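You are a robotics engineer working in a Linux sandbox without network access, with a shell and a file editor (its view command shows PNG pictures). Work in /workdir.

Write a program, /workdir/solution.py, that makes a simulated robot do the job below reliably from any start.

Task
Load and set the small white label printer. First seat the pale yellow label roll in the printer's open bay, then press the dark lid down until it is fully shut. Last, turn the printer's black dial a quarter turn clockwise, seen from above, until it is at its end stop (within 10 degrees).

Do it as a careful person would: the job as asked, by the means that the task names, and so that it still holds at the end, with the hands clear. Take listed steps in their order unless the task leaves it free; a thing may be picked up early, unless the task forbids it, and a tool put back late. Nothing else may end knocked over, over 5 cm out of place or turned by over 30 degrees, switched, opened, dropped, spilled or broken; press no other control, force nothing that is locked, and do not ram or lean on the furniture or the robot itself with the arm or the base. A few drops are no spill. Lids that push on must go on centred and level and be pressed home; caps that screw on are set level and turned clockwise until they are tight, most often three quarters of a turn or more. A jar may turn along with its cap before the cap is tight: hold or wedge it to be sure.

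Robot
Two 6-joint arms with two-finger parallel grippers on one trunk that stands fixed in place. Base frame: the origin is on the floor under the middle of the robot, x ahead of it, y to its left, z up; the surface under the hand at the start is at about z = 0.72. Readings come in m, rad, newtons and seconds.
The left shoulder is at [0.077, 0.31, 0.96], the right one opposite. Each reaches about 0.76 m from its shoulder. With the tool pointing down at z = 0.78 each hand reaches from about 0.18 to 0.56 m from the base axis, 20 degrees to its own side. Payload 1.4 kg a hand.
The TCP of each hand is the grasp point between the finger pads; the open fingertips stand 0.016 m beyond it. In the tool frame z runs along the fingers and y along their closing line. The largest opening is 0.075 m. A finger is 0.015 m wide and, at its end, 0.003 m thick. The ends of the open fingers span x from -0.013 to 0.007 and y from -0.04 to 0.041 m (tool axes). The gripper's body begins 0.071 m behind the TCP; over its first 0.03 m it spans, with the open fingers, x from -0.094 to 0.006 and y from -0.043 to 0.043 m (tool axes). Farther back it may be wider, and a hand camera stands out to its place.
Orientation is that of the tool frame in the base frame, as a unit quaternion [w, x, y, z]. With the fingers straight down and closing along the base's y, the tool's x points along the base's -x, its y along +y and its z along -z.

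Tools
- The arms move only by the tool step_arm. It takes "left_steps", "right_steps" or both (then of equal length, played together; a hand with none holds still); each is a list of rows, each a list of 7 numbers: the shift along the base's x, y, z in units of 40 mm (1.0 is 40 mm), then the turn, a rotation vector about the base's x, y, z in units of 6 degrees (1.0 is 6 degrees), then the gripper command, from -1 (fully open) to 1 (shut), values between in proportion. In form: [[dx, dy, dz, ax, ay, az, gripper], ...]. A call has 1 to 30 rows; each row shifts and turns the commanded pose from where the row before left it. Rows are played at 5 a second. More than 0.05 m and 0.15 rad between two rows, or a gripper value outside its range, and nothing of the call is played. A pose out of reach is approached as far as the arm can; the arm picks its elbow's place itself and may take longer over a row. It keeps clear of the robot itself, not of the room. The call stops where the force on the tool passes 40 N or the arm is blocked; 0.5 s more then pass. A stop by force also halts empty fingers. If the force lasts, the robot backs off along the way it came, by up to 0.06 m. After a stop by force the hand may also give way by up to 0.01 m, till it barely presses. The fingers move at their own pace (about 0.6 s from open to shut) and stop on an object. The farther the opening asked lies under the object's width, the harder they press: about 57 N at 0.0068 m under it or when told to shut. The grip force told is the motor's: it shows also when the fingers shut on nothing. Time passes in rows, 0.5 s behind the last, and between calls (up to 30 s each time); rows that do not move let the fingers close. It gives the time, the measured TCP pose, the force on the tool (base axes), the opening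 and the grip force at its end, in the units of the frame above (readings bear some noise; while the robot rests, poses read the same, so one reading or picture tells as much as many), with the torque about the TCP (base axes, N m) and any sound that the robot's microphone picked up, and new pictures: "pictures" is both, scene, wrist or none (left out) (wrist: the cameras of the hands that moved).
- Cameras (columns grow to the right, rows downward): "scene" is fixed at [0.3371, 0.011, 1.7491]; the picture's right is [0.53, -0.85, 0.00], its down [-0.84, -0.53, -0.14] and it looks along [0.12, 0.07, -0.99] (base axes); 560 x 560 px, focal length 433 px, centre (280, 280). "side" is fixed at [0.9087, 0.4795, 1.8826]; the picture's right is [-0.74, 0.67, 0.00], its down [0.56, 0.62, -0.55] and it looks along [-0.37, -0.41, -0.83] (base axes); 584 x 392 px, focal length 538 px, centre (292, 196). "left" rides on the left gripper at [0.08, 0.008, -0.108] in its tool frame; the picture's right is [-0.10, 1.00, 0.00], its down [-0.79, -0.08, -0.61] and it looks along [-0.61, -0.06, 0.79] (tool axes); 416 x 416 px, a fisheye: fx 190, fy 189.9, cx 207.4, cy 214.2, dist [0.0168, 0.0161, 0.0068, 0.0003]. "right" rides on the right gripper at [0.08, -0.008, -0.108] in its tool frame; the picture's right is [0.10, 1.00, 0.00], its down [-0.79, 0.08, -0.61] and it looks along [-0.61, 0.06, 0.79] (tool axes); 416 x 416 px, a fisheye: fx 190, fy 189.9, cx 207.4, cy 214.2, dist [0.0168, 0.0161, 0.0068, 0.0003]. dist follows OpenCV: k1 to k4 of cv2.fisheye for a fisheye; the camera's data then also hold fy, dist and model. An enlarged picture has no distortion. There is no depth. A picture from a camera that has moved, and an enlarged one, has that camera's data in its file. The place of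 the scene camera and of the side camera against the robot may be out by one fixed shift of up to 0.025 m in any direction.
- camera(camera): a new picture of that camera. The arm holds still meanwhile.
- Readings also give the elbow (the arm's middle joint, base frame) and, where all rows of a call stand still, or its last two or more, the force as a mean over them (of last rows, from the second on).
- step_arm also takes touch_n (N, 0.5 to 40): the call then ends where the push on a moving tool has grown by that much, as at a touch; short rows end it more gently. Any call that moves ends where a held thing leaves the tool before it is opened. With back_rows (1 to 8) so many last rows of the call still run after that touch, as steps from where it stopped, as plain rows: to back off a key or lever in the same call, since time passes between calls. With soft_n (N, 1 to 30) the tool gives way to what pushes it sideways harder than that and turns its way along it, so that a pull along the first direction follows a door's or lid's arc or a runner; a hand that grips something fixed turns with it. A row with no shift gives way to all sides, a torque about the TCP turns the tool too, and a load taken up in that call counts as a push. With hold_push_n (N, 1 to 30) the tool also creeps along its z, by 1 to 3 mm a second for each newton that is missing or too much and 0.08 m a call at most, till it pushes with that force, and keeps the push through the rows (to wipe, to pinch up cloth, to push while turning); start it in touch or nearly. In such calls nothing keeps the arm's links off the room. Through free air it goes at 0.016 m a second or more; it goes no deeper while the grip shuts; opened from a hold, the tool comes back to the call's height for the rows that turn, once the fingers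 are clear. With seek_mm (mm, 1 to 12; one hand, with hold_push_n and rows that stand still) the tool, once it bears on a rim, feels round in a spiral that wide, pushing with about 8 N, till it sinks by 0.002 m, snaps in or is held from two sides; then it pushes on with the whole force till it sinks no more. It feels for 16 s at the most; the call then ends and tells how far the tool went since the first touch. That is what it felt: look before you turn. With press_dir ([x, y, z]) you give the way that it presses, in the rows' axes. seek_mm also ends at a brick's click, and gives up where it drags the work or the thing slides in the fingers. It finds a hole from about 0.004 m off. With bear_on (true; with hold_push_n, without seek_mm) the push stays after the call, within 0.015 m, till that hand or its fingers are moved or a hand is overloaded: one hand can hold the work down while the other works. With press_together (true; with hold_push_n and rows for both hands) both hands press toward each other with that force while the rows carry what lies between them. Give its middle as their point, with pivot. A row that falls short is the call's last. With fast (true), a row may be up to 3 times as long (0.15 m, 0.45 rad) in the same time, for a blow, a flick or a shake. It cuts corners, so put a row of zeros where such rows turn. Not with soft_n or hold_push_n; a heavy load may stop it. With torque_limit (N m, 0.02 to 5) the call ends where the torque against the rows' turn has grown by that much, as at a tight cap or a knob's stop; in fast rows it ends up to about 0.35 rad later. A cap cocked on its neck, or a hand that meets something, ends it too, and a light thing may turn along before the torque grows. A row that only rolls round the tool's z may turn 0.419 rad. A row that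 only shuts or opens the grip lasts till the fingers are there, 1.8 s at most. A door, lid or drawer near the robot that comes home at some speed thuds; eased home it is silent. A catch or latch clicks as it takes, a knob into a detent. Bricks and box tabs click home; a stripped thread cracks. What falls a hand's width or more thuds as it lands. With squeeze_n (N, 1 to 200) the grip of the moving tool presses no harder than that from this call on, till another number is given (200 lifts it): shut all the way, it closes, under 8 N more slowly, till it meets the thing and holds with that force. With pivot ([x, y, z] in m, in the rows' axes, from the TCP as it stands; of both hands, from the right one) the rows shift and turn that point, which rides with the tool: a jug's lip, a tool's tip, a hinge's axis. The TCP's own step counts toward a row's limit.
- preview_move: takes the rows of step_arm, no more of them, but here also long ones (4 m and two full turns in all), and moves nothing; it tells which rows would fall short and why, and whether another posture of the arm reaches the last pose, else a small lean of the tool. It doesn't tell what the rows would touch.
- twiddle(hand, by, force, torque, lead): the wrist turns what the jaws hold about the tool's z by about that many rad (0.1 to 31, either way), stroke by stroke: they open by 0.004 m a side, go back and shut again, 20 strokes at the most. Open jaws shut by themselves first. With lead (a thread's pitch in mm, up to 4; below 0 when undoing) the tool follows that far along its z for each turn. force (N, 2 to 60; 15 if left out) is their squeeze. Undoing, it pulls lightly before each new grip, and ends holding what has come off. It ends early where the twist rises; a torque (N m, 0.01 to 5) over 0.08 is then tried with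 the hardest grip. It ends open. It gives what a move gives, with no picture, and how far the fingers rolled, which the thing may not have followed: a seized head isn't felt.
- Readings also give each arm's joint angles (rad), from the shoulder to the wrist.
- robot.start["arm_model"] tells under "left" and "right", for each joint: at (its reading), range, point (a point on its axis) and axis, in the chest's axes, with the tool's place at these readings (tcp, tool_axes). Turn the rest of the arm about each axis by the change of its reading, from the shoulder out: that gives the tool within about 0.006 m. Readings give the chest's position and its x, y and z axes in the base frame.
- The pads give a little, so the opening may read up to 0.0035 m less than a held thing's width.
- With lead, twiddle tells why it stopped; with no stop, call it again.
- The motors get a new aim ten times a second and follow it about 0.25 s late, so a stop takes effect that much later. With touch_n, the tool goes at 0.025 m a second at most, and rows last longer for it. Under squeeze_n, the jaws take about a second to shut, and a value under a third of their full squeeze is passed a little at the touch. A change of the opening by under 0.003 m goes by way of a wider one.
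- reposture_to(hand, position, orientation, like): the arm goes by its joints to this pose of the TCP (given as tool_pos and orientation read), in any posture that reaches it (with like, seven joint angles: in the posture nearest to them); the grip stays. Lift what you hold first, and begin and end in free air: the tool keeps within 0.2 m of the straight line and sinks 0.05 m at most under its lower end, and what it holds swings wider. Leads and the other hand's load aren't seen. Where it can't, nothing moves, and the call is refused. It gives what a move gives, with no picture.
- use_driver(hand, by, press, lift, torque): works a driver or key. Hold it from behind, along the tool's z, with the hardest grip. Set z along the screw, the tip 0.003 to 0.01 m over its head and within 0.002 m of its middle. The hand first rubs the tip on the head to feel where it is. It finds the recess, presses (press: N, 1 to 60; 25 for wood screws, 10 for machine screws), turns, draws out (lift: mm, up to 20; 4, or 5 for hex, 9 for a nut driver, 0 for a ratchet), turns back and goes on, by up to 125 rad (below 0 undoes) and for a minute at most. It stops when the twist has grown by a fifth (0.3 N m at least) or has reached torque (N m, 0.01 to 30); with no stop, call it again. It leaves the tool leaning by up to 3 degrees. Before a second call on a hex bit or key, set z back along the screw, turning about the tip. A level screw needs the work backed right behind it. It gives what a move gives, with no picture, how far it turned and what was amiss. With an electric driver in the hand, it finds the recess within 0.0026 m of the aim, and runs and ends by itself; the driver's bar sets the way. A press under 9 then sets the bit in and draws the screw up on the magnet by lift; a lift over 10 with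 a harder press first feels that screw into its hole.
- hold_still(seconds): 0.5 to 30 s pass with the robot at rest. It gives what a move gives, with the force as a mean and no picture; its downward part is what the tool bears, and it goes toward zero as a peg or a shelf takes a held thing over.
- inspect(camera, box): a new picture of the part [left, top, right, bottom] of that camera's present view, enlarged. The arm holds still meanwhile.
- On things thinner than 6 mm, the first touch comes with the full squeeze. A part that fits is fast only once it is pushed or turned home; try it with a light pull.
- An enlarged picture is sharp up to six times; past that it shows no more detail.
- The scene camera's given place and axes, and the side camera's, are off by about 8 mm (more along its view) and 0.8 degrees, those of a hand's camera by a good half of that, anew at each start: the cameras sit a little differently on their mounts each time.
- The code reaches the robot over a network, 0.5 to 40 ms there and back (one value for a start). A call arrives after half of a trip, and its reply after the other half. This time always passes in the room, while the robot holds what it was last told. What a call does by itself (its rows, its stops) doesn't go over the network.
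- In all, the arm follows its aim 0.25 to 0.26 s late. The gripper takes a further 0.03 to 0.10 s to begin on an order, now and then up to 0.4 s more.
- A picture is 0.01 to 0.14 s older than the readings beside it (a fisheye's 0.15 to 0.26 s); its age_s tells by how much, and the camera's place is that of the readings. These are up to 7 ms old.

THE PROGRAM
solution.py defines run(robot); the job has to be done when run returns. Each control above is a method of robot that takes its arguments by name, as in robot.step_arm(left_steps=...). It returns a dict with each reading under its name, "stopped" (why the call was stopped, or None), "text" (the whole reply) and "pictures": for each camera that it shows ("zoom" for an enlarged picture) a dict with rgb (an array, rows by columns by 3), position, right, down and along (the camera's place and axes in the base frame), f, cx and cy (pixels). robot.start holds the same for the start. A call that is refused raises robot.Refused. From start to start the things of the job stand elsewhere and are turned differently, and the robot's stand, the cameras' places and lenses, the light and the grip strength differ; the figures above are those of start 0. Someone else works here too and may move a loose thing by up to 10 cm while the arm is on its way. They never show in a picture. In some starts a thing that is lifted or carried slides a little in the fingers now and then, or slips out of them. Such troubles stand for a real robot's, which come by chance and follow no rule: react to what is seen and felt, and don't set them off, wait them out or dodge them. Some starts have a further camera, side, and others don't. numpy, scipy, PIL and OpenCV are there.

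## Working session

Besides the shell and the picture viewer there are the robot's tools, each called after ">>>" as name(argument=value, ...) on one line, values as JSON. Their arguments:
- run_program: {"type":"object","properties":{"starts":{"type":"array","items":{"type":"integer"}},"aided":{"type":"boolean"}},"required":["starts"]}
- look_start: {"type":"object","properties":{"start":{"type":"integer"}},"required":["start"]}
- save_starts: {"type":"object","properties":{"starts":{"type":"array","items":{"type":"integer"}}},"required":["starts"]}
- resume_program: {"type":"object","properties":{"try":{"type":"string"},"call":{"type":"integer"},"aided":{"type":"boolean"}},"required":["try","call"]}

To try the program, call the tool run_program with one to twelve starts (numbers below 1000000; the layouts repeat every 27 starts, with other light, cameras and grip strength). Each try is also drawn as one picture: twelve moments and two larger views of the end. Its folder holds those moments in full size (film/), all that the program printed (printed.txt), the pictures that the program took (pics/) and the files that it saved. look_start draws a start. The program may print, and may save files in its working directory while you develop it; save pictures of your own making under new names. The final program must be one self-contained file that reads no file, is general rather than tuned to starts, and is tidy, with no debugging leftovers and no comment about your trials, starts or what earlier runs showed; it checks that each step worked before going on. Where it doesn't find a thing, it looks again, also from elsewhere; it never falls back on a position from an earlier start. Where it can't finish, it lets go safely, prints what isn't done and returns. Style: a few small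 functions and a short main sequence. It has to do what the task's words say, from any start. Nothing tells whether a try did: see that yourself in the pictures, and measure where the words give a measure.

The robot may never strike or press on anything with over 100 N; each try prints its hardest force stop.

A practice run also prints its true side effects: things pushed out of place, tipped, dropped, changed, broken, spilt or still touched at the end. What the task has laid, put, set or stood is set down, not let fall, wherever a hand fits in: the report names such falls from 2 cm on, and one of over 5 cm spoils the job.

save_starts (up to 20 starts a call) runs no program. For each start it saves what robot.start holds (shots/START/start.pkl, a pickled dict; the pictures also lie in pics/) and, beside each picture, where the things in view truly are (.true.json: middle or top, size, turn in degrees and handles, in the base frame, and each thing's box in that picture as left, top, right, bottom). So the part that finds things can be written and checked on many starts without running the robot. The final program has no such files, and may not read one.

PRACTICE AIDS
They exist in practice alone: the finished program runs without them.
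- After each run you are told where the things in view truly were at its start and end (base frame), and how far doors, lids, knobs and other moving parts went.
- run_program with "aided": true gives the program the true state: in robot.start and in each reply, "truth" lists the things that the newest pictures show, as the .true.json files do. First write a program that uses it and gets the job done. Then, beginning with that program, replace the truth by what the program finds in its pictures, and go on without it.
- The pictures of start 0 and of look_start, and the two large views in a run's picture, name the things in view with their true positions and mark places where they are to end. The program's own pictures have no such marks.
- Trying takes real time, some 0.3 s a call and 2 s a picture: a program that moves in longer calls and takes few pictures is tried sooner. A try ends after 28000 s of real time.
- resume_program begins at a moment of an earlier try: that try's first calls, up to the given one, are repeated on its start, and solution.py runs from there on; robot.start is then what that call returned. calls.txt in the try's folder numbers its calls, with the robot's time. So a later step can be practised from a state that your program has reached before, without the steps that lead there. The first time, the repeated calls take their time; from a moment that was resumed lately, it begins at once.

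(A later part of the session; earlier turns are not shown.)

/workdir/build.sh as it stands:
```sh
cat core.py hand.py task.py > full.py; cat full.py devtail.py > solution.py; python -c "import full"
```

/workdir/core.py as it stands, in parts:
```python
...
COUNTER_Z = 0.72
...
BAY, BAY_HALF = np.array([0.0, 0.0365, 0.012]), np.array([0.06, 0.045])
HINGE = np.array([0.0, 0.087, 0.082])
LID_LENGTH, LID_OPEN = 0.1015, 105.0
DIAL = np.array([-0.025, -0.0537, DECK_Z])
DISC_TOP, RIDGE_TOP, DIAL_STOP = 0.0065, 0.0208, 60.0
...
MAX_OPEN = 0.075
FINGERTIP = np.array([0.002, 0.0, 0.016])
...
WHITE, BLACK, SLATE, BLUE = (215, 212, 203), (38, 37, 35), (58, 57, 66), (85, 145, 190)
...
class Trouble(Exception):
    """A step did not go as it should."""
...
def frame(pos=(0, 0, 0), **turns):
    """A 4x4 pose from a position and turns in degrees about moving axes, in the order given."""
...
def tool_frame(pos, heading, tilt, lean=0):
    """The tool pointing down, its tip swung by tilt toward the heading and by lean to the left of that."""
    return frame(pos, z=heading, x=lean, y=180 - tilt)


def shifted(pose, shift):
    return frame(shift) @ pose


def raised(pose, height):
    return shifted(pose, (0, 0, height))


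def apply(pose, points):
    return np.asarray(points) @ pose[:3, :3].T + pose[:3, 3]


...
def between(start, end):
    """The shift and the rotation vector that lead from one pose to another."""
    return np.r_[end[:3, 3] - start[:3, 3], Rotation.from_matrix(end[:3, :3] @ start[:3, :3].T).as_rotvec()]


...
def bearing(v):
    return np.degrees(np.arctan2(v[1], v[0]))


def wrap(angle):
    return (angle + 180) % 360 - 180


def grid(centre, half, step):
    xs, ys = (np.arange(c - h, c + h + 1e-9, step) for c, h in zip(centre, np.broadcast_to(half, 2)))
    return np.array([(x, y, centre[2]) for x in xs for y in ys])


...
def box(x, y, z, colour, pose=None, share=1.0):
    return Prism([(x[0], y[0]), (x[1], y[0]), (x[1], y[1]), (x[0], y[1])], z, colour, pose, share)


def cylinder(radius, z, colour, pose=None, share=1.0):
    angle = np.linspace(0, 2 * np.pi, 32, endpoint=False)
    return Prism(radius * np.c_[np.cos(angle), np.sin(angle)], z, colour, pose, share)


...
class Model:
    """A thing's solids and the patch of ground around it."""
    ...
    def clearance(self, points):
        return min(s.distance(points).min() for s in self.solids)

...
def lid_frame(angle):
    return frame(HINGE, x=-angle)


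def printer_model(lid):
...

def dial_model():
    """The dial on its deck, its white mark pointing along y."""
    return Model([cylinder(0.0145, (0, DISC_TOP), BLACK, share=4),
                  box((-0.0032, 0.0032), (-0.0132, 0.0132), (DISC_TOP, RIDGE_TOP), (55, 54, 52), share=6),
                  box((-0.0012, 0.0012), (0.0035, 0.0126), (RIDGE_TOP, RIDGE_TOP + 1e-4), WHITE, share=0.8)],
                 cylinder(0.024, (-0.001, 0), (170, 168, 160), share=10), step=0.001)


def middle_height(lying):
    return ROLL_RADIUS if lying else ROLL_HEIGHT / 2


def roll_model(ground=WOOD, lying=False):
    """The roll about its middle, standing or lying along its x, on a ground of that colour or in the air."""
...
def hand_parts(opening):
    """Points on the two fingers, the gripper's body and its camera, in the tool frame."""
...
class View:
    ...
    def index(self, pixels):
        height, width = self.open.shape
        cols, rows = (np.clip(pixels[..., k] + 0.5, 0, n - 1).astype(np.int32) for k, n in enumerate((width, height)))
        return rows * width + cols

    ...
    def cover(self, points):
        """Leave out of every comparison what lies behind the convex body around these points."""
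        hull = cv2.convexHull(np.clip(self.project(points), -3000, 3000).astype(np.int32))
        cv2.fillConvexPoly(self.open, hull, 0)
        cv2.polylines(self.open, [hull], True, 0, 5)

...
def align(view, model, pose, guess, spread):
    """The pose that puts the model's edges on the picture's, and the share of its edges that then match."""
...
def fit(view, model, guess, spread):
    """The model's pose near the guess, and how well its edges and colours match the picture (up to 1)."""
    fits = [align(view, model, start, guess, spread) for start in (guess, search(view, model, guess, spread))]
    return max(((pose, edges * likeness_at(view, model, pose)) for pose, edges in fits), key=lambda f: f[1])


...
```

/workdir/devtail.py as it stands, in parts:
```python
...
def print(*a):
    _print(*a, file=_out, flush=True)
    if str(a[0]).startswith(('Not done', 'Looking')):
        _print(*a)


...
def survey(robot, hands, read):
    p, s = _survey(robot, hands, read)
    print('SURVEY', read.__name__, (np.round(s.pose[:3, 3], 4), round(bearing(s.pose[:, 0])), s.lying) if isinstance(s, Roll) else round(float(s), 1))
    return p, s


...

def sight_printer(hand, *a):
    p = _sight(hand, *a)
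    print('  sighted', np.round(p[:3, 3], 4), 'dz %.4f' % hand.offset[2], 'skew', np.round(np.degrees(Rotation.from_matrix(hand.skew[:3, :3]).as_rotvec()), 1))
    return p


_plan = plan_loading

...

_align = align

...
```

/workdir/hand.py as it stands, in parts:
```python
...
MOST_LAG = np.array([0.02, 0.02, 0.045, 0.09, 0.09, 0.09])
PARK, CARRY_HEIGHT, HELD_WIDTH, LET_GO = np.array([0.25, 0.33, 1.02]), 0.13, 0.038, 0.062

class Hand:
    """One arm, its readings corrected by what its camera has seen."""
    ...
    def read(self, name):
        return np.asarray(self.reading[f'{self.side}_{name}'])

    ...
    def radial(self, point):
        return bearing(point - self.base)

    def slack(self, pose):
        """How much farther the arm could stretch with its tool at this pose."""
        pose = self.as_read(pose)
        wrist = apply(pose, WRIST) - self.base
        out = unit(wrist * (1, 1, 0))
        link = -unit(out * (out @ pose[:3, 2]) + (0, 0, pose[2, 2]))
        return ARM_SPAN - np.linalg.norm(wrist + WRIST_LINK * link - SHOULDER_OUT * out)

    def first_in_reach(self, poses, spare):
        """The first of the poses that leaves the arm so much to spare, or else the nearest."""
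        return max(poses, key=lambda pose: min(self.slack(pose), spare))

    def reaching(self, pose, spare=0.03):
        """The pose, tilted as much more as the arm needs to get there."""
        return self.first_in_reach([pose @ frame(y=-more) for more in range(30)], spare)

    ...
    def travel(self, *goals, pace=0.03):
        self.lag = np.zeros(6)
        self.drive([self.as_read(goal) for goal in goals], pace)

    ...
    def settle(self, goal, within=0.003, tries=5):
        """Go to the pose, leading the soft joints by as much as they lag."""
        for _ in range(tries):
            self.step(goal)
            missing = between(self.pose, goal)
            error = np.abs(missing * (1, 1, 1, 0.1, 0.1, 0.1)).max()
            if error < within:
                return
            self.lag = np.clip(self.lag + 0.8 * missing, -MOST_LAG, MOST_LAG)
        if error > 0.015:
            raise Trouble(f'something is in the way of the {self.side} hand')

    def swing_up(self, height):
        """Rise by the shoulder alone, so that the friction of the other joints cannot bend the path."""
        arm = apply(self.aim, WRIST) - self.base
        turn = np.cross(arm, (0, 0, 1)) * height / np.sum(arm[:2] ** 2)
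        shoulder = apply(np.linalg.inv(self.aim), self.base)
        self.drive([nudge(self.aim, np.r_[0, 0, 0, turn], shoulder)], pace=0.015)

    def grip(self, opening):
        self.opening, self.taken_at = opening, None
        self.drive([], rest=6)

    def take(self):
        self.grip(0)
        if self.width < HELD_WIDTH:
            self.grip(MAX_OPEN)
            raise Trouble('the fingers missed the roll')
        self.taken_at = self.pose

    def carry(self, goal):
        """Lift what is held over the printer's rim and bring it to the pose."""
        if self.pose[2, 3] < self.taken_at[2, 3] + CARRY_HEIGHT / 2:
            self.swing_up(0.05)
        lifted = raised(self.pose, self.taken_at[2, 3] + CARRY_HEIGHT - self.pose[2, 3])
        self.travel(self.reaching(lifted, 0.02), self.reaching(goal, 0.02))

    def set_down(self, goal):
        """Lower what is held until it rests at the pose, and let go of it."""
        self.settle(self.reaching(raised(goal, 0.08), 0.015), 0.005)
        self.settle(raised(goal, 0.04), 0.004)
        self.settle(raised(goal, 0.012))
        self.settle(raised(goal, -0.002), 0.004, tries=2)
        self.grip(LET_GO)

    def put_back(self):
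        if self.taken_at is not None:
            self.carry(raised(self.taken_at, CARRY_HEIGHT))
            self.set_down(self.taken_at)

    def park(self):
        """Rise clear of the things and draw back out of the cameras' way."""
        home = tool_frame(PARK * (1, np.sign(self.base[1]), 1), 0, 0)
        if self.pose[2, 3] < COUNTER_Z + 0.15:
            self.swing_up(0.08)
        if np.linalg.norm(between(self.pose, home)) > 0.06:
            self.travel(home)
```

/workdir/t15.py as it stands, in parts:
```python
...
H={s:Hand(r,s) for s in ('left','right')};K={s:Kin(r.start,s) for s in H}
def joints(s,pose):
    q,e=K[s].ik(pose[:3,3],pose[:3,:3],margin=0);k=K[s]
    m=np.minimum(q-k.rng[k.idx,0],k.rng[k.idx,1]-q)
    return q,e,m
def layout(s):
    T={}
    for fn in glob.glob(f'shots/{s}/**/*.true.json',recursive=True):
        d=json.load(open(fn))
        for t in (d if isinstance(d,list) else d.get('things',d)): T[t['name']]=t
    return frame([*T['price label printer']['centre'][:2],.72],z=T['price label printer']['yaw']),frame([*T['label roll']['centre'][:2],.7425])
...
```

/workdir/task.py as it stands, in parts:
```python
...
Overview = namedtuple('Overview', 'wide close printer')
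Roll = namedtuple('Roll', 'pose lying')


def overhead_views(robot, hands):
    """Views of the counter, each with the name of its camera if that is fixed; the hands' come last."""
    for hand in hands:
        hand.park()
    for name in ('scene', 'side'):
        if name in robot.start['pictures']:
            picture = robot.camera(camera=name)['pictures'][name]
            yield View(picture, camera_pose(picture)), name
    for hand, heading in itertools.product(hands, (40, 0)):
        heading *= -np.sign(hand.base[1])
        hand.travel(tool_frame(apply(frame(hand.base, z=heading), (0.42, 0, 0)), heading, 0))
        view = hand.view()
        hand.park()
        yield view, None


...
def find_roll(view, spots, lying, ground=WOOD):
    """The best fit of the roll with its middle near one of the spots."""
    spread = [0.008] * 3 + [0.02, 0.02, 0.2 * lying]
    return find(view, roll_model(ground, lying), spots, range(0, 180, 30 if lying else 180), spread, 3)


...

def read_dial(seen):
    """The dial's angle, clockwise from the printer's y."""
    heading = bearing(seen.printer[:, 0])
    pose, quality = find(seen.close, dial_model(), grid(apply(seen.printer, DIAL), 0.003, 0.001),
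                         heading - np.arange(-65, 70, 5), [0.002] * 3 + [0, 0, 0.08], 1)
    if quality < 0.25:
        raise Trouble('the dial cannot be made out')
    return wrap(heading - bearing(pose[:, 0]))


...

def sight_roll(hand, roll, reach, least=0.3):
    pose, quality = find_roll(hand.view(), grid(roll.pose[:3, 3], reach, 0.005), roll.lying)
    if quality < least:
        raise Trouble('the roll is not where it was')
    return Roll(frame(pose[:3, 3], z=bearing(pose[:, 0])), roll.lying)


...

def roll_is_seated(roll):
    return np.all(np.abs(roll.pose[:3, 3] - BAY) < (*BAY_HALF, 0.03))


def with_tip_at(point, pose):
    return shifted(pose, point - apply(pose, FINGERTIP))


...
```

View /workdir/runs/013_start4/pics/000_scene.png

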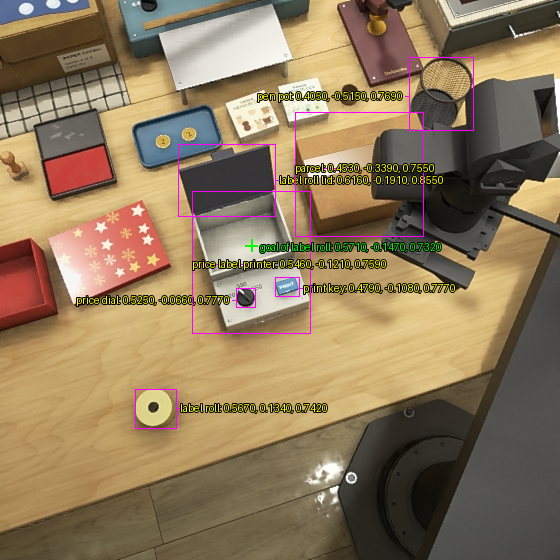

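```bash
cd /workdir; cp task.py task_v1.py; cp hand.py hand_v1.py; cp core.py core_v1.py; python - <<'EOF'
import re
def sub(fn, old, new):
    s=open(fn).read()
    assert s.count(old)==1,(fn,old,s.count(old))
    open(fn,'w').write(s.replace(old,new))
def cut(fn,a,b,new):
    s=open(fn).read()
    i=s.index(a); j=s.index(b,i) if b else len(s)
    open(fn,'w').write(s[:i]+new+s[j:])

cut('core.py','def dial_model','def middle_height','''def dial_model():
    """The dial on its deck: disc, ridge, the ridge's lit top and the white mark, which points along y."""
    return Model([cylinder(0.0137, (0, DISC_TOP), (52, 52, 50), share=6),
                  box((-0.0027, 0.0027), (-0.0126, 0.0126), (DISC_TOP, RIDGE_TOP), (32, 32, 30), share=16),
                  box((-0.00185, 0.00185), (-0.0117, 0.0117), (RIDGE_TOP, RIDGE_TOP + 4e-4), (76, 76, 74), share=8),
                  box((-0.001, 0.001), (0.0023, 0.0113), (RIDGE_TOP + 4e-4, RIDGE_TOP + 8e-4), (240, 240, 235), share=4)],
                 cylinder(0.02, (-0.001, 0), (190, 188, 180), share=8), step=0.001)


''')
sub('core.py',"HINGE = np.array","FRONT = np.array([0.0, -0.165, 0.0])\nHINGE = np.array")

sub('hand.py','''        """Go to the pose, leading the soft joints by as much as they lag."""''','''        """Go to the pose, leading the soft joints by as much as they lag; returns the distance left."""''')
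sub('hand.py','''            if error < within:
                return
''','''            if error < within:
                break
''')
sub('hand.py','''            raise Trouble(f'something is in the way of the {self.side} hand')
''','''            raise Trouble(f'something is in the way of the {self.side} hand')
        return error
''')
cut('hand.py','    def put_back',None,'''    def withdraw(self):
        """Put back what is still held, rise clear of the things and draw back out of the cameras' way."""
        if self.taken_at is not None:
            self.carry(raised(self.taken_at, CARRY_HEIGHT))
            self.set_down(self.taken_at)
        if self.pose[2, 3] < COUNTER_Z + 0.15:
            self.swing_up(0.08)
        home = tool_frame(PARK * (1, np.sign(self.base[1]), 1), 0, 0)
        if np.linalg.norm(between(self.pose, home)) > 0.06:
            self.travel(home)
''')

sub('task.py','''    for hand in hands:
        hand.park()
    for name''','''    for name''')
sub('task.py',"        hand.park()\n","        hand.withdraw()\n")
sub('task.py',"Roll = namedtuple('Roll', 'pose lying')\n","Roll = namedtuple('Roll', 'pose lying')\n")
cut('task.py','def read_dial','def sight_printer','''def read_dial(seen):
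    """The dial's angle, clockwise from the printer's y."""
    model, heading = dial_model(), bearing(seen.printer[:, 0])
    guesses = [frame(apply(seen.printer, DIAL), z=heading - angle) for angle in range(-50, 61, 22)]
    pose = best_fit((fit(seen.close, model, guess, [0.002] * 3 + [0, 0, 0.15]) for guess in guesses), 1, 0.3, 'dial')
    return wrap(heading - bearing(pose[:, 0]))


''')
cut('task.py','def sight_roll','def roll_is_seated','''def sight_roll(hand, roll, within, least=0.3):
    """The roll as the hand's camera finds it, provided that it is still within so much of its place."""
    pose, quality = find_roll(hand.view(), grid(roll.pose[:3, 3], 0.01 + within, 0.005), roll.lying)
    if quality < least or np.linalg.norm(between(roll.pose, pose)[:3]) > within:
        raise Trouble('the roll is not where it was')
    return Roll(frame(pose[:3, 3], z=bearing(pose[:, 0])), roll.lying)


# ---------------------------------------------------------------- the three steps

Plan = namedtuple('Plan', 'room hand grasp seat spot')
ENOUGH_ROOM = 0.006


def on_roll(middle, heading, tilt):
    """The tool at a roll, the fingers' front edges passing a little above its middle."""
    return tool_frame(middle + (0, 0, 0.006 + 0.007 / np.sin(np.radians(tilt))), heading, tilt)


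def plan_move(hand, printer, roll, place):
    """The grasp, and the tool's pose and the roll's middle at the place, with the most room at one common tilt."""
    obstacles = Model([*printer_model(LID_OPEN).solids, cylinder(0.0137, (0, RIDGE_TOP), BLACK, frame(DIAL))])

    def room(pose, opening):
        points = apply(np.linalg.inv(printer) @ pose, np.vstack(hand_parts(opening)))
        points = np.vstack([points, points + (0, 0, 0.04)])
        return min(obstacles.clearance(points), points[:, 2].min(), hand.slack(pose) / 2.2, 2 * ENOUGH_ROOM)

    middle = roll.pose[:3, 3]
    turns = (0, 15, -15, 30, -30, 45, -45)
    if roll.lying:
        across = wrap(2 * (bearing(roll.pose[:, 1]) - hand.radial(middle))) / 2
        turns = (across, across + 15, across - 15)
    spots = [place + (0, back, middle_height(roll.lying)) for back in (0, 0.003, 0.006, 0.009)]
    plans = []
    for tilt in range(28, 53, 2):
        grasps = [on_roll(middle, hand.radial(middle) + turn, tilt) for turn in turns]
        grasp = max(grasps, key=lambda pose: room(pose, MAX_OPEN))
        seats = [(on_roll(spot, 90 + turn, tilt), spot) for spot in spots for turn in (0, 5, -5, 10, -10)]
        seat, spot = max(seats, key=lambda s: room(printer @ s[0], LET_GO))
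        plans.append(Plan(min(room(grasp, MAX_OPEN), room(printer @ seat, LET_GO)), hand, grasp, seat, spot))
    return max(plans, key=lambda plan: plan.room)


def choose_move(hands, printer, roll):
    """The hand to take the roll and the place to bring it to: the bay, or first the front if that gains room."""
    def best_plan(roll, place):
        nearest_first = sorted(hands, key=lambda hand: np.linalg.norm(roll.pose[:3, 3] - hand.base))
        return max((plan_move(hand, printer, roll, place) for hand in nearest_first), key=lambda p: min(p.room, ENOUGH_ROOM))

    direct = best_plan(roll, BAY)
    if direct.room < ENOUGH_ROOM:
        fetched = Roll(printer @ frame(FRONT + (0, 0, middle_height(roll.lying))), roll.lying)
        fetch, load = best_plan(roll, FRONT), best_plan(fetched, BAY)
        if min(fetch.room, load.room) > direct.room + 0.001:
            return fetch.hand, FRONT
    if direct.room < -0.003:
        raise Trouble('neither hand can get at the roll')
    return direct.hand, BAY


def pick_roll(hand, printer, roll, place):
    """Come down on the roll, looking at each stage, and take it; returns the plan and the roll in the tool's frame."""
    plan = plan_move(hand, printer, roll, place)
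    for height, within in ((0.12, 0.035), (0.05, 0.02)):
        hand.travel(hand.reaching(raised(plan.grasp, height)))
        roll = sight_roll(hand, roll, within)
        plan = plan_move(hand, printer, roll, place)
    hand.settle(plan.grasp, 0.002)
    roll = sight_roll(hand, roll, 0.008, least=0.15)
    hand.take()
    return plan, np.linalg.inv(hand.pose) @ roll.pose


def load_roll(hands, printer, roll):
    """Take the roll, see how it sits in the fingers and where the printer is, and set it down."""
    hand, place = choose_move(hands, printer, Roll(printer @ roll.pose, roll.lying))
    hand.opening = MAX_OPEN
    hand.travel(hand.reaching(printer @ tool_frame(BAY + (0, -0.1, 0.16), 90, 30), 0.05))
    printer = sight_printer(hand, hand.view(), printer, LID_OPEN, 0.048)
    plan, held = pick_roll(hand, printer, Roll(printer @ roll.pose, roll.lying), place)
    hand.carry(printer @ shifted(plan.seat, (0, -0.025, 0.11)))
    view, model, guess = hand.view(), roll_model(None, roll.lying), hand.pose @ held
    fits = [align(view, model, raised(guess, -sunk), guess, [0.005] * 3 + [0.06] * 3) for sunk in (0, 0.005, 0.01)]
    seen, _ = max(fits, key=lambda f: f[1])
    held = np.linalg.inv(hand.pose) @ seen
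    view.cover(apply(seen, np.vstack([model.solids[0].foot, model.solids[0].top])))
    printer = sight_printer(hand, view, printer, LID_OPEN)
    hand.set_down(printer @ shifted(plan.seat, plan.spot - apply(plan.seat, held[:3, 3])))


''')
cut('task.py','def with_tip_at',None,'''def facing(hands, printer, heading):
    """The hand whose arm, reaching for the printer, points most nearly along the heading."""
    return min(hands, key=lambda hand: abs(wrap(hand.radial(printer[:3, 3]) - heading)))


def with_tip_at(point, pose):
    return shifted(pose, point - apply(pose, FINGERTIP))


def shut_lid(hands, printer, _):
    """Swing the lid over from behind with the shut fingertips, then press it home."""
    heading = bearing(printer[:, 1]) + 75
    hand = facing(hands, printer, heading)

    def over_lid(angle, gap):
        tip = apply(printer @ lid_frame(angle), (0.04, -0.08, 0.0025 + gap))
        return with_tip_at(tip, hand.reaching(with_tip_at(tip, tool_frame(tip, heading, 25))))

    hand.opening = 0
    hand.travel(hand.reaching(tool_frame(apply(printer, (0.1, 0.06, 0.22)), heading, 25), 0.05))
    printer = sight_printer(hand, hand.view(), printer, LID_OPEN, 0.048)
    hand.travel(hand.reaching(raised(over_lid(LID_OPEN, 0.03), 0.07)))
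    hand.settle(over_lid(LID_OPEN, 0.03), 0.004)
    hand.travel(*[over_lid(angle, 0.002) for angle in np.arange(LID_OPEN, 10, -15)], pace=0.01)
    hand.settle(over_lid(0, 0.01), 0.004)
    hand.step(over_lid(0, -0.012), pace=0.006)


def turn_dial(hands, printer, dial):
    """Straddle the dial's ridge, close lightly on it and turn until the soft wrist bears against the stop."""
    hand = facing(hands, printer, bearing(printer[:, 1]))

    def on_dial(angle, height=0.0):
        tip = apply(printer, DIAL + (0, 0, DISC_TOP + 0.007 + height))
        leans = sorted(range(-30, 31), key=abs)
        poses = [with_tip_at(tip, tool_frame(tip, bearing(printer[:, 1]) - angle, tilt, lean)) for lean in leans]
        return hand.first_in_reach(poses, 0.025)

    hand.opening = ASTRIDE
    hand.travel(hand.reaching(printer @ tool_frame(DIAL + (0, 0, 0.1), 120, 25), 0.04))
    printer = sight_printer(hand, hand.view(), printer, 0, 0.048)
    above = apply(printer, DIAL + (0, 0, 0.05))
    tilt = max(range(20, 46), key=lambda t: min(hand.slack(tool_frame(above, hand.radial(above), t)), 0.035))
    hand.settle(on_dial(dial, 0.03), 0.004)
    printer = sight_printer(hand, hand.view(), printer, 0)
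    if hand.settle(on_dial(dial), 0.002) > 0.005:
        raise Trouble("the fingers did not get astride the dial's ridge")
    path = [on_dial(angle) for angle in np.linspace(dial, DIAL_STOP + 8, 9)[1:]]
    try:
        hand.grip(0.0072 + 0.01 * abs(path[-1][2, 1]))
        for pose in path:
            hand.step(pose)
    finally:
        hand.grip(ASTRIDE)


# ---------------------------------------------------------------- the job

def carry_out(robot, hands, read, is_done, act, tries=8):
    """Draw back, look and act on what is seen, until a look shows that the step is done; tells whether it did."""
    for tries_left in range(tries, -1, -1):
        try:
            for hand in hands:
                hand.withdraw()
            printer, state = survey(robot, hands, read)
            if is_done(state):
                return True
            if tries_left:
                act(hands, printer, state)
        except (Trouble, robot.Refused) as trouble:
            print(f'Trouble: {trouble}')
    return False


def run(robot):
    hands = Hand(robot, 'left'), Hand(robot, 'right')
    steps = {'seating the roll': (read_roll, roll_is_seated, load_roll),
             'shutting the lid': (read_lid, bool, shut_lid),
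             'turning the dial': (read_dial, lambda dial: dial > DIAL_STOP - 5, turn_dial)}
    for done, step in enumerate(steps.values()):
        if not carry_out(robot, hands, *step):
            print(f'Not done: {", ".join(list(steps)[done:])}.')
            return
    print('Done: the roll is seated, the lid is shut and the dial is at its stop.')
''')
sub('hand.py','PARK, CARRY_HEIGHT, HELD_WIDTH, LET_GO = np.array([0.25, 0.33, 1.02]), 0.13, 0.038, 0.062','PARK, CARRY_HEIGHT = np.array([0.25, 0.33, 1.02]), 0.13\nHELD_WIDTH, LET_GO, ASTRIDE = 0.038, 0.062, 0.032')

cut('devtail.py','_plan = plan_loading','_align = align','''_plan = plan_move


def plan_move(hand, printer, roll, place):
    p = _plan(hand, printer, roll, place)
    g, s = p.grasp, p.seat
    print('  plan', hand.side, 'bay' if place is BAY else 'front', 'room %.4f tilt %.0f heading %.0f radial %.0f slack %.3f %.3f' % (p.room, np.degrees(np.arccos(-g[2, 2])), bearing(g[:, 2]), hand.radial(g[:3, 3]), hand.slack(g), hand.slack(printer @ s)), p.spot, 'turn %.0f' % (bearing(s[:, 2]) - 90))
    return p


_best = best_fit


def best_fit(fits, sure, least, name):
    if name == 'dial':
        fits = list(fits)
        print('  dials', [(round(bearing(p[:, 0]), 1), round(float(q), 2)) for p, q in fits])
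    return _best(fits, sure, least, name)


''')
sub('devtail.py',"('Not done', 'Looking')","('Not done', 'Trouble')")
EOF
sh build.sh; export OMP_NUM_THREADS=1 OPENBLAS_NUM_THREADS=1; cat > t16.py <<'EOF'
from t15 import *
import time
for s in range(27):
    printer,roll=layout(s)
    t=time.time()
    hand,place=choose_move(list(H.values()),printer,Roll(roll,False))
    t=time.time()-t
    def show(hand,roll,place):
        p=plan_move(hand,printer,Roll(roll,False),place)
        g=p.grasp
        return '%s %s room %.4f tilt %.0f h %.0f(rad %.0f) sl %.3f %.3f turn %.0f jm %.2f %.2f'%(hand.side,'bay' if place is BAY else 'FRONT',p.room,np.degrees(np.arccos(-g[2,2])),bearing(g[:,2]),hand.radial(g[:3,3]),hand.slack(g),hand.slack(printer@p.seat),bearing(p.seat[:,2])-90,joints(hand.side,g)[2].min(),joints(hand.side,printer@p.seat)[2].min())
    out=show(hand,roll,place)
    if place is FRONT:
        roll=printer@frame(FRONT+(0,0,.0225))
        hand,place=choose_move(list(H.values()),printer,Roll(roll,False))
        out+=' | '+show(hand,roll,place)
    print(s,'%.1fs'%t,out,flush=True)
EOF
python t16.py
```

```text
0 2.3s left bay room 0.0070 tilt 40 h -16(rad -16) sl 0.124 0.020 turn -0 jm 1.21 0.76
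1 2.3s left bay room 0.0070 tilt 40 h -20(rad -20) sl 0.106 0.020 turn -0 jm 1.15 0.76
2 7.5s left bay room 0.0055 tilt 44 h -12(rad -12) sl 0.012 0.020 turn 0 jm 0.65 0.77
3 2.6s left bay room 0.0070 tilt 40 h -8(rad -8) sl 0.096 0.020 turn -0 jm 1.12 0.76
4 7.8s left FRONT room 0.0120 tilt 28 h -18(rad -18) sl 0.075 0.129 turn 0 jm 1.10 1.29 | right bay room 0.0102 tilt 32 h 39(rad 39) sl 0.152 0.039 turn -0 jm 1.24 0.75
5 2.3s left bay room 0.0070 tilt 40 h -12(rad -12) sl 0.109 0.020 turn -0 jm 1.16 0.76
6 2.3s left bay room 0.0077 tilt 38 h -23(rad -23) sl 0.137 0.019 turn -0 jm 1.26 0.75
7 2.4s left bay room 0.0102 tilt 32 h -16(rad -16) sl 0.150 0.038 turn -0 jm 1.24 0.95
8 2.5s left bay room 0.0070 tilt 40 h -6(rad -6) sl 0.072 0.020 turn -0 jm 1.04 0.76
9 6.9s right bay room 0.0052 tilt 46 h -8(rad 37) sl 0.049 0.011 turn 0 jm 0.93 0.64
10 2.4s left bay room 0.0102 tilt 32 h -16(rad -16) sl 0.075 0.044 turn -0 jm 1.09 0.98
11 2.4s left bay room 0.0070 tilt 40 h -8(rad -8) sl 0.148 0.020 turn -0 jm 1.26 0.76
12 2.7s left bay room 0.0070 tilt 40 h -7(rad -7) sl 0.145 0.019 turn -0 jm 1.27 0.76
13 8.3s left FRONT room 0.0087 tilt 30 h 21(rad -24) sl 0.029 0.177 turn -0 jm 0.84 1.10 | left bay room 0.0070 tilt 40 h -32(rad -32) sl 0.219 0.020 turn -0 jm 0.90 0.76
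14 3.2s left bay room 0.0102 tilt 32 h -18(rad -18) sl 0.123 0.044 turn -0 jm 1.25 0.99
15 2.7s left bay room 0.0102 tilt 32 h -0(rad -15) sl 0.079 0.025 turn -0 jm 1.10 0.84
16 2.6s left bay room 0.0077 tilt 38 h -26(rad -26) sl 0.229 0.019 turn -0 jm 0.85 0.75
17 3.2s left bay room 0.0070 tilt 40 h -13(rad -13) sl 0.112 0.020 turn -0 jm 1.17 0.76
18 2.7s left bay room 0.0070 tilt 40 h -11(rad -11) sl 0.105 0.020 turn -0 jm 1.15 0.76
19 2.7s left bay room 0.0065 tilt 42 h -63(rad -18) sl 0.032 0.016 turn 0 jm 0.87 0.71
20 3.2s left bay room 0.0102 tilt 32 h -8(rad -8) sl 0.064 0.038 turn -0 jm 1.04 0.95
21 2.6s left bay room 0.0070 tilt 40 h -5(rad -5) sl 0.129 0.020 turn -0 jm 1.22 0.76
22 3.8s left bay room 0.0102 tilt 32 h -2(rad -2) sl 0.104 0.025 turn -0 jm 1.19 0.84
23 3.0s left bay room 0.0099 tilt 32 h -8(rad -8) sl 0.022 0.038 turn -0 jm 0.79 0.95
24 2.4s left bay room 0.0077 tilt 38 h -19(rad -19) sl 0.090 0.019 turn -0 jm 1.11 0.75
25 3.6s left bay room 0.0102 tilt 32 h -6(rad -6) sl 0.187 0.038 turn -0 jm 1.06 0.95
26 2.6s left bay room 0.0102 tilt 32 h -11(rad -11) sl 0.103 0.044 turn -0 jm 1.19 0.99
```

```bash
cd /workdir; python - <<'EOF'
def sub(fn, old, new):
    s=open(fn).read()
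    assert s.count(old)==1,(fn,old,s.count(old))
    open(fn,'w').write(s.replace(old,new))
sub('task.py','''    spots = [place + (0, back, middle_height(roll.lying)) for back in (0, 0.003, 0.006, 0.009)]
''','''    spots = [(place + (-turn / 2000, back, middle_height(roll.lying)), 90 + turn)
             for back in (0, 0.003, 0.006, 0.009) for turn in (0, 5, -5, 10, -10)]
''')
sub('task.py','''        seats = [(on_roll(spot, 90 + turn, tilt), spot) for spot in spots for turn in (0, 5, -5, 10, -10)]
''','''        seats = [(on_roll(spot, heading, tilt), spot) for spot, heading in spots]
''')
EOF
sh build.sh; export OMP_NUM_THREADS=1 OPENBLAS_NUM_THREADS=1; sed -i 's/for s in range(27)/for s in (0,2,4,9,13,19)/' t16.py; python t16.py
```

```text
0 2.4s left bay room 0.0070 tilt 40 h -16(rad -16) sl 0.124 0.020 turn -0 jm 1.21 0.76
2 7.3s left bay room 0.0055 tilt 44 h -12(rad -12) sl 0.012 0.020 turn 0 jm 0.65 0.77
4 8.8s left FRONT room 0.0120 tilt 28 h -18(rad -18) sl 0.075 0.129 turn 0 jm 1.10 1.29 | right bay room 0.0102 tilt 32 h 39(rad 39) sl 0.152 0.039 turn -0 jm 1.24 0.75
9 3.0s right bay room 0.0069 tilt 40 h -8(rad 37) sl 0.034 0.017 turn 10 jm 0.89 0.73
13 8.8s left FRONT room 0.0087 tilt 30 h 21(rad -24) sl 0.029 0.177 turn -0 jm 0.84 1.10 | left bay room 0.0070 tilt 40 h -32(rad -32) sl 0.219 0.020 turn -0 jm 0.90 0.76
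19 2.9s left bay room 0.0065 tilt 42 h -63(rad -18) sl 0.032 0.016 turn 0 jm 0.87 0.71
```

>>> run_program(starts=[4,9,13,8], aided=true)

```text
start 4: the program ran to its end; ended at 514 s after 200 calls; force stops 0; side effects: none; picture: runs/014_start4/film.png
truly, at the start (base frame, m): label roll middle [0.567, 0.134, 0.742], turned 117.0 degrees; label roll bay top [0.571, -0.147, 0.732], turned -135.0 degrees; label roll lid middle [0.616, -0.191, 0.855], turned to 105.0 degrees (shut 0.0, open 105.0); price dial middle [0.525, -0.066, 0.777], turned to -30.0 degrees (shut -60.0, open 60.0); print key middle [0.479, -0.108, 0.777], slid to -0.0 (shut 0.0, open 0.002); parcel middle [0.453, -0.339, 0.755], turned -138.0 degrees; price label printer middle [0.546, -0.121, 0.759], turned -135.0 degrees; marker pen middle [0.323, -0.429, 0.729], turned -60.0 degrees; price label printer cord middle [0.61, -0.215, 0.751]; pen pot middle [0.405, -0.515, 0.769], turned -135.0 degrees; price label printer plug middle [0.629, -0.261, 0.741], turned -135.0 degrees
truly, at the end (base frame, m): label roll middle [0.621, 0.102, 0.742], turned 115.0 degrees; label roll bay top [0.571, -0.147, 0.732], turned -135.0 degrees; label roll lid middle [0.616, -0.191, 0.855], turned to 105.0 degrees (shut 0.0, open 105.0); price dial middle [0.525, -0.066, 0.777], turned to -30.0 degrees (shut -60.0, open 60.0); marker pen middle [0.323, -0.429, 0.729], turned -60.0 degrees; parcel middle [0.453, -0.339, 0.755], turned -138.0 degrees; pen pot middle [0.405, -0.515, 0.769], turned -135.0 degrees; print key middle [0.479, -0.108, 0.777], slid to -0.0 (shut 0.0, open 0.002); empty tape core middle [0.545, -0.474, 0.73], turned -135.0 degrees
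truly, parts that move: label roll lid turns from 0 (shut) to 105 (open) degrees: 105 at the start, 105 to 105 on the way, 105 at the end; price dial turns from -60 (shut) to 60 (open) degrees: -30 at the start, -30 to -30 on the way, -30 at the end; print key slides from 0 (shut) to 2 (open) mm: -0 at the start, -0 to -0 on the way, -0 at the end; spray bottle trigger turns from 0 (shut) to 20 (open) degrees: -0 at the start, -0 to -0 on the way, -0 at the end
Trouble: the roll is not where it was
Trouble: the printer is not where it was
Trouble: the printer is not where it was
Trouble: the printer is not where it was
Trouble: the printer is not where it was
Trouble: the printer is not where it was
Trouble: the printer is not where it was
Trouble: the printer is not where it was
Not done: seating the roll, shutting the lid, turning the dial.

start 9: the program ran to its end; ended at 185 s after 64 calls; force stops 0; side effects: none; picture: runs/014_start9/film.png
truly, at the start (base frame, m): label roll middle [0.527, 0.053, 0.742], turned -159.0 degrees; label roll bay top [0.607, -0.112, 0.732], turned -135.0 degrees; label roll lid middle [0.651, -0.156, 0.855], turned to 105.0 degrees (shut 0.0, open 105.0); price dial middle [0.561, -0.03, 0.777], turned to -30.0 degrees (shut -60.0, open 60.0); print key middle [0.514, -0.073, 0.777], slid to -0.0 (shut 0.0, open 0.002); parcel middle [0.488, -0.304, 0.755], turned -138.0 degrees; marker pen middle [0.359, -0.394, 0.729], turned -60.0 degrees; price label printer middle [0.581, -0.086, 0.759], turned -135.0 degrees; pen pot middle [0.44, -0.479, 0.769], turned -135.0 degrees
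truly, at the end (base frame, m): label roll middle [0.617, -0.11, 0.754], turned 174.0 degrees; label roll lid middle [0.604, -0.109, 0.801], turned to -0.0 degrees (shut 0.0, open 105.0); price dial middle [0.561, -0.03, 0.777], turned to 58.0 degrees (shut -60.0, open 60.0); marker pen middle [0.359, -0.394, 0.729], turned -60.0 degrees; pen pot middle [0.44, -0.479, 0.769], turned -135.0 degrees; parcel middle [0.488, -0.304, 0.755], turned -138.0 degrees; print key middle [0.514, -0.073, 0.777], slid to -0.0 (shut 0.0, open 0.002); empty tape core middle [0.58, -0.438, 0.73], turned -135.0 degrees
truly, parts that move: label roll lid turns from 0 (shut) to 105 (open) degrees: 105 at the start, -0 to 105 on the way, -0 at the end; price dial turns from -60 (shut) to 60 (open) degrees: -30 at the start, -30 to 58 on the way, 58 at the end; print key slides from 0 (shut) to 2 (open) mm: -0 at the start, -0 to -0 on the way, -0 at the end; sealer arm turns from -18 (shut) to 0 (open) degrees: -18 at the start, -18 to -18 on the way, -18 at the end

start 13: the program ran to its end; ended at 302 s after 100 calls; force stops 0; side effects: none; picture: runs/014_start13/film.png
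truly, at the start (base frame, m): label roll middle [0.575, 0.072, 0.742], turned -141.0 degrees; label roll bay top [0.571, -0.076, 0.732], turned -135.0 degrees; label roll lid middle [0.616, -0.121, 0.855], turned to 105.0 degrees (shut 0.0, open 105.0); price dial middle [0.525, 0.005, 0.777], turned to -30.0 degrees (shut -60.0, open 60.0); parcel middle [0.453, -0.269, 0.755], turned -138.0 degrees; print key middle [0.479, -0.037, 0.777], slid to -0.0 (shut 0.0, open 0.002); marker pen middle [0.323, -0.358, 0.729], turned -60.0 degrees; price label printer middle [0.546, -0.05, 0.759], turned -135.0 degrees; pen pot middle [0.405, -0.444, 0.769], turned -135.0 degrees; price label printer plug middle [0.629, -0.191, 0.741], turned -135.0 degrees; empty tape core middle [0.545, -0.403, 0.73], turned -135.0 degrees
truly, at the end (base frame, m): label roll middle [0.577, -0.076, 0.754], turned -159.0 degrees; label roll bay top [0.571, -0.076, 0.732], turned -135.0 degrees; label roll lid middle [0.569, -0.073, 0.801], turned to -0.0 degrees (shut 0.0, open 105.0); price dial middle [0.525, 0.005, 0.777], turned to 58.4 degrees (shut -60.0, open 60.0); marker pen middle [0.323, -0.358, 0.729], turned -60.0 degrees; pen pot middle [0.405, -0.444, 0.769], turned -135.0 degrees; parcel middle [0.453, -0.269, 0.755], turned -138.0 degrees; empty tape core middle [0.545, -0.403, 0.73], turned -135.0 degrees; embossing lever middle [0.557, -0.542, 0.797], turned to -30.0 degrees (shut -30.0, open 0.0); print key middle [0.479, -0.037, 0.777], slid to -0.0 (shut 0.0, open 0.002); till zero key middle [0.32, -0.716, 0.823], slid to -0.0 (shut 0.0, open 0.002)
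truly, parts that move: label roll lid turns from 0 (shut) to 105 (open) degrees: 105 at the start, -0 to 105 on the way, -0 at the end; price dial turns from -60 (shut) to 60 (open) degrees: -30 at the start, -30.1 to 60 on the way, 58.4 at the end; print key slides from 0 (shut) to 2 (open) mm: -0 at the start, -0 to -0 on the way, -0 at the end; embossing lever turns from -30 (shut) to 0 (open) degrees: -30 at the start, -30 to -30 on the way, -30 at the end; till zero key slides from 0 (shut) to 2 (open) mm: -0 at the start, -0 to -0 on the way, -0 at the end; sealer arm turns from -18 (shut) to 0 (open) degrees: -18 at the start, -18 to -18 on the way, -18 at the end
Trouble: the roll slipped out of the fingers
Trouble: the roll slipped out of the fingers

start 8: the program ran to its end; ended at 265 s after 88 calls; force stops 0; side effects: none; picture: runs/014_start8/film.png
truly, at the start (base frame, m): label roll middle [0.642, 0.243, 0.742], turned 125.0 degrees; label roll bay top [0.571, -0.076, 0.732], turned -135.0 degrees; label roll lid middle [0.616, -0.121, 0.855], turned to 105.0 degrees (shut 0.0, open 105.0); price dial middle [0.525, 0.005, 0.777], turned to -30.0 degrees (shut -60.0, open 60.0); print key middle [0.479, -0.037, 0.777], slid to -0.0 (shut 0.0, open 0.002); parcel middle [0.453, -0.269, 0.755], turned -138.0 degrees; price label printer middle [0.546, -0.05, 0.759], turned -135.0 degrees; marker pen middle [0.323, -0.358, 0.729], turned -60.0 degrees; pen pot middle [0.405, -0.444, 0.769], turned -135.0 degrees; price label printer plug middle [0.629, -0.191, 0.741], turned -135.0 degrees
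truly, at the end (base frame, m): label roll middle [0.573, -0.075, 0.754], turned 89.0 degrees; label roll lid middle [0.569, -0.073, 0.801], turned to -0.0 degrees (shut 0.0, open 105.0); price dial middle [0.525, 0.005, 0.777], turned to 55.5 degrees (shut -60.0, open 60.0); marker pen middle [0.323, -0.358, 0.729], turned -60.0 degrees; pen pot middle [0.405, -0.444, 0.769], turned -135.0 degrees; parcel middle [0.453, -0.269, 0.755], turned -138.0 degrees; empty tape core middle [0.545, -0.403, 0.73], turned -135.0 degrees; embossing lever middle [0.557, -0.542, 0.797], turned to -30.0 degrees (shut -30.0, open 0.0); till zero key middle [0.32, -0.716, 0.823], slid to -0.0 (shut 0.0, open 0.002); print key middle [0.479, -0.037, 0.777], slid to -0.0 (shut 0.0, open 0.002)
truly, parts that move: label roll lid turns from 0 (shut) to 105 (open) degrees: 105 at the start, -0 to 105 on the way, -0 at the end; price dial turns from -60 (shut) to 60 (open) degrees: -30 at the start, -30 to 60 on the way, 55.5 at the end; print key slides from 0 (shut) to 2 (open) mm: -0 at the start, -0 to -0 on the way, -0 at the end; embossing lever turns from -30 (shut) to 0 (open) degrees: -30 at the start, -30 to -30 on the way, -30 at the end; spray bottle trigger turns from 0 (shut) to 20 (open) degrees: -0 at the start, -0 to -0 on the way, -0 at the end; shopping basket right handle turns from 90 (shut) to -12 (open) degrees: 90 at the start, 90 to 90 on the way, 90 at the end; till zero key slides from 0 (shut) to 2 (open) mm: -0 at the start, -0 to -0 on the way, -0 at the end; sealer arm turns from -18 (shut) to 0 (open) degrees: -18 at the start, -18 to -18 on the way, -18 at the end
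Trouble: the printer is not where it was
```

```bash
cd /workdir; grep -v '^   mv' runs/014_start4/log.txt | cut -c1-200 | head -70; grep -n -B4 -A3 'Trouble' runs/014_start8/log.txt | cut -c1-220
```

```text
   TRUE scene [(' roll', [0.567, 0.134, 0.742], 117.0, 0), ('l lid', 105.0), (' dial', -30.0)]
  find#0 printer q 0.71 [ 0.5577 -0.108   0.7308] yaw -135.1 nh 18 f 665 cpu 6.7
  overview#1 scene [ 0.5572 -0.1074  0.7392] yaw -135.1 LID 1.06 2.75
  find#2 roll q 0.02 [ 0.58   -0.1102  0.7739] yaw 0.0 nh 1 f 1882 cpu 1.2
  find#3 roll q 0.77 [0.5779 0.1497 0.7632] yaw 0.0 nh 1 f 665 cpu 2.0
SURVEY read_roll (array([-0.1961, -0.1676,  0.0225]), 135, False)
  plan left bay room 0.0036 tilt 52 heading -16 radial -16 slack 0.158 0.009 [0.     0.0455 0.0345] turn -0
  plan right bay room 0.0036 tilt 52 heading 41 radial 41 slack 0.012 0.050 [0.     0.0455 0.0345] turn -0
  plan left front room 0.0120 tilt 28 heading -16 radial -16 slack 0.069 0.129 [ 0.     -0.165   0.0225] turn 0
  plan right front room 0.0053 tilt 52 heading 41 radial 41 slack 0.012 0.034 [ 0.     -0.165   0.0225] turn -0
  plan left bay room 0.0036 tilt 52 heading -37 radial -37 slack 0.219 0.009 [0.     0.0455 0.0345] turn -0
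  plan right bay room 0.0102 tilt 32 heading 39 radial 39 slack 0.134 0.023 [0.     0.0365 0.0345] turn -0
   TRUE left [(' roll', [0.567, 0.134, 0.742], 117.0, 0), ('l lid', 105.0), (' dial', -30.0), ('inter', [0.546, -0.121, 0.759], -135.0, 0)]
  find#4 printer q 0.68 [ 0.544  -0.1456  0.7383] yaw -137.8 nh 1 f 190 cpu 2.2
  sighted [ 0.5397 -0.1316  0.72  ] dz -0.0108 skew [-2.6  5.1 -1.1]
  plan left front room 0.0120 tilt 28 heading -19 radial -19 slack 0.098 0.146 [ 0.     -0.165   0.0225] turn 0
   TRUE left [(' roll', [0.567, 0.134, 0.742], 117.0, 0), ('l lid', 105.0), (' dial', -30.0), ('inter', [0.546, -0.121, 0.759], -135.0, 0)]
  find#5 roll q 0.69 [0.5664 0.1314 0.7399] yaw 0.0 nh 1 f 190 cpu 1.7
  plan left front room 0.0120 tilt 28 heading -18 radial -18 slack 0.095 0.146 [ 0.     -0.165   0.0225] turn 0
   TRUE left [(' roll', [0.616, 0.103, 0.742], 114.0, 0), ('l lid', 105.0), (' dial', -30.0), ('inter', [0.546, -0.121, 0.759], -135.0, 0)]
  find#6 roll q 0.63 [0.5983 0.1117 0.7375] yaw 0.0 nh 1 f 190 cpu 0.5
Trouble: the roll is not where it was
   TRUE scene [(' roll', [0.616, 0.103, 0.742], 114.0, 0), ('l lid', 105.0), (' dial', -30.0)]
  find#7 printer q 0.70 [ 0.5577 -0.108   0.7308] yaw -135.1 nh 18 f 665 cpu 5.3
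  overview#8 scene [ 0.5572 -0.1075  0.7392] yaw -135.1 LID 1.06 2.76
  find#9 roll q 0.02 [ 0.5822 -0.1074  0.774 ] yaw -0.0 nh 1 f 1882 cpu 1.0
  find#10 roll q 0.75 [0.6275 0.1178 0.7628] yaw -0.0 nh 1 f 665 cpu 1.5
SURVEY read_roll (array([-0.2087, -0.11  ,  0.0225]), 135, False)
  plan left bay room 0.0051 tilt 46 heading -18 radial -18 slack 0.099 0.011 [0.     0.0395 0.0345] turn 0
  plan right bay room -0.0032 tilt 52 heading 36 radial 36 slack -0.007 0.050 [0.     0.0455 0.0345] turn -0
  plan left front room 0.0120 tilt 28 heading -18 radial -18 slack 0.032 0.147 [ 0.     -0.165   0.0225] turn 0
  plan right front room -0.0032 tilt 52 heading 36 radial 36 slack -0.007 0.034 [ 0.     -0.165   0.0225] turn -0
  plan left bay room 0.0051 tilt 46 heading -37 radial -37 slack 0.216 0.011 [0.     0.0395 0.0345] turn 0
  plan right bay room 0.0102 tilt 32 heading 39 radial 39 slack 0.134 0.023 [0.     0.0365 0.0345] turn -0
   TRUE left [(' roll', [0.616, 0.103, 0.742], 114.0, 0), ('l lid', 105.0), (' dial', -30.0), ('inter', [0.546, -0.121, 0.759], -135.0, 0)]
  find#11 printer q 0.69 [ 0.5398 -0.1312  0.7205] yaw -135.4 nh 1 f 190 cpu 2.7
  sighted [ 0.5396 -0.1312  0.72  ] dz -0.0113 skew [-2.7  5.2 -1.5]
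  plan left front room 0.0120 tilt 28 heading -21 radial -21 slack 0.042 0.147 [ 0.     -0.165   0.0225] turn 0
   TRUE left [(' roll', [0.616, 0.103, 0.742], 114.0, 0), ('l lid', 105.0), (' dial', -30.0), ('inter', [0.546, -0.121, 0.759], -135.0, 0)]
  find#12 roll q 0.67 [0.6152 0.1    0.7409] yaw 0.0 nh 1 f 190 cpu 1.2
  plan left front room 0.0120 tilt 28 heading -20 radial -20 slack 0.039 0.147 [ 0.     -0.165   0.0225] turn 0
   TRUE left [(' roll', [0.616, 0.103, 0.742], 114.0, 0), ('l lid', 105.0), (' dial', -30.0), ('inter', [0.546, -0.121, 0.759], -135.0, 0)]
  find#13 roll q 0.67 [0.6169 0.1001 0.7391] yaw 0.0 nh 1 f 190 cpu 0.8
  plan left front room 0.0120 tilt 28 heading -20 radial -20 slack 0.037 0.147 [ 0.     -0.165   0.0225] turn 0
   TRUE left [(' roll', [0.616, 0.103, 0.742], 114.0, 0), ('l lid', 105.0), (' dial', -30.0), ('inter', [0.546, -0.121, 0.759], -135.0, 0)]
  find#14 roll q 0.61 [0.6174 0.1005 0.7394] yaw -0.0 nh 1 f 190 cpu 0.7
   TRUE left [(' roll', [0.408, 0.017, 0.846], 89.0, 2), ('l lid', 105.0), (' dial', -30.0), ('inter', [0.546, -0.121, 0.759], -135.0, 0)]
  held#15 share 0.88 [ 0.5 -1.1 -0.6  0.3  0.2  0.1]
  held#16 share 0.58 [ 1.  -1.8 -1.6  0.9  0.6 -0. ]
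  held#17 share 0.37 [-0.6  0.5 -8.6 -2.  -0.9  0. ]
  find#18 printer q 0.00 [0. 0. 0.] yaw 0.0 nh 1 f 190 cpu 0.0
Trouble: the printer is not where it was
   TRUE scene [(' roll', [0.618, 0.102, 0.742], 114.0, 0), ('l lid', 105.0), (' dial', -30.0)]
  find#19 printer q 0.70 [ 0.5577 -0.108   0.7308] yaw -135.1 nh 18 f 665 cpu 5.8
  overview#20 scene [ 0.5572 -0.1075  0.7392] yaw -135.1 LID 1.06 2.77
  find#21 roll q 0.02 [ 0.567 -0.123  0.774] yaw 0.0 nh 1 f 1882 cpu 1.2
  find#22 roll q 0.73 [0.6294 0.1166 0.7635] yaw 0.0 nh 1 f 665 cpu 1.7
SURVEY read_roll (array([-0.2092, -0.1078,  0.0225]), 135, False)
  plan left bay room 0.0052 tilt 46 heading -18 radial -18 slack 0.097 0.011 [0.     0.0395 0.0345] turn 0
  plan right bay room -0.0036 tilt 52 heading 36 radial 36 slack -0.008 0.050 [0.     0.0455 0.0345] turn -0
  plan left front room 0.0120 tilt 28 heading -18 radial -18 slack 0.031 0.147 [ 0.     -0.165   0.0225] turn 0
  plan right front room -0.0036 tilt 52 heading 36 radial 36 slack -0.008 0.034 [ 0.     -0.165   0.0225] turn -0
  plan left bay room 0.0052 tilt 46 heading -37 radial -37 slack 0.216 0.011 [0.     0.0395 0.0345] turn 0
  plan right bay room 0.0102 tilt 32 heading 39 radial 39 slack 0.134 0.023 [0.     0.0365 0.0345] turn -0
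   TRUE left [(' roll', [0.618, 0.102, 0.742], 114.0, 0), ('l lid', 105.0), (' dial', -30.0), ('inter', [0.546, -0.121, 0.759], -135.0, 0)]
  find#23 printer q 0.68 [ 0.54   -0.1309  0.7203] yaw -135.3 nh 1 f 190 cpu 2.7
  sighted [ 0.5402 -0.1307  0.72  ] dz -0.0116 skew [-2.8  5.2 -1.5]
  plan left front room 0.0120 tilt 28 heading -20 radial -20 slack 0.039 0.147 [ 0.     -0.165   0.0225] turn 0
   TRUE left [(' roll', [0.618, 0.102, 0.742], 114.0, 0), ('l lid', 105.0), (' dial', -30.0), ('inter', [0.546, -0.121, 0.759], -135.0, 0)]
  find#24 roll q 0.65 [0.6172 0.0992 0.7407] yaw 0.0 nh 1 f 190 cpu 1.0
36-  held#8 share 0.91 [ 0.7 -0.6 -2.2 -1.1 -0.9 -0.1]
37-  held#9 share 0.91 [ 0.7 -0.6 -2.2 -1.1 -0.9 -0.1]
38-  held#10 share 0.93 [ 0.7 -0.7 -2.3 -1.1 -0.9 -0. ]
39-  find#11 printer q 0.00 [0. 0. 0.] yaw 0.0 nh 1 f 190 cpu 0.0
40:Trouble: the printer is not where it was
41-   mv l t 61.9 [0.6423 0.241  0.8899] err [-0.6 -2.7 -1.3] [-0.1 -0.2 -0.5] lag [0 0 0 0 0 0] F [-8.9  0.3 -2.2] M [ 0.   -0.11 -0.02] w 0.0507 57.8 slack 0.026  
42-   mv l t 63.2 [0.642  0.2413 0.8451] err [-0.9 -2.4  3.9] [-0.1 -0.1 -0.4] lag [0 0 0 0 0 0] F [1.  0.6 0.8] M [-0.03  0.07 -0.05] w 0.0507 57.5 slack 0.026  
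43-   mv l t 64.6 [0.6414 0.2414 0.8045] err [-1.5 -2.3  3.3] [-0.1  0.1 -0.4] lag [0 0 0 0 0 0] F [ 5.1 -0.8  0.6] M [0.02 0.13 0.  ] w 0.0507 57.1 slack 0.034  
```

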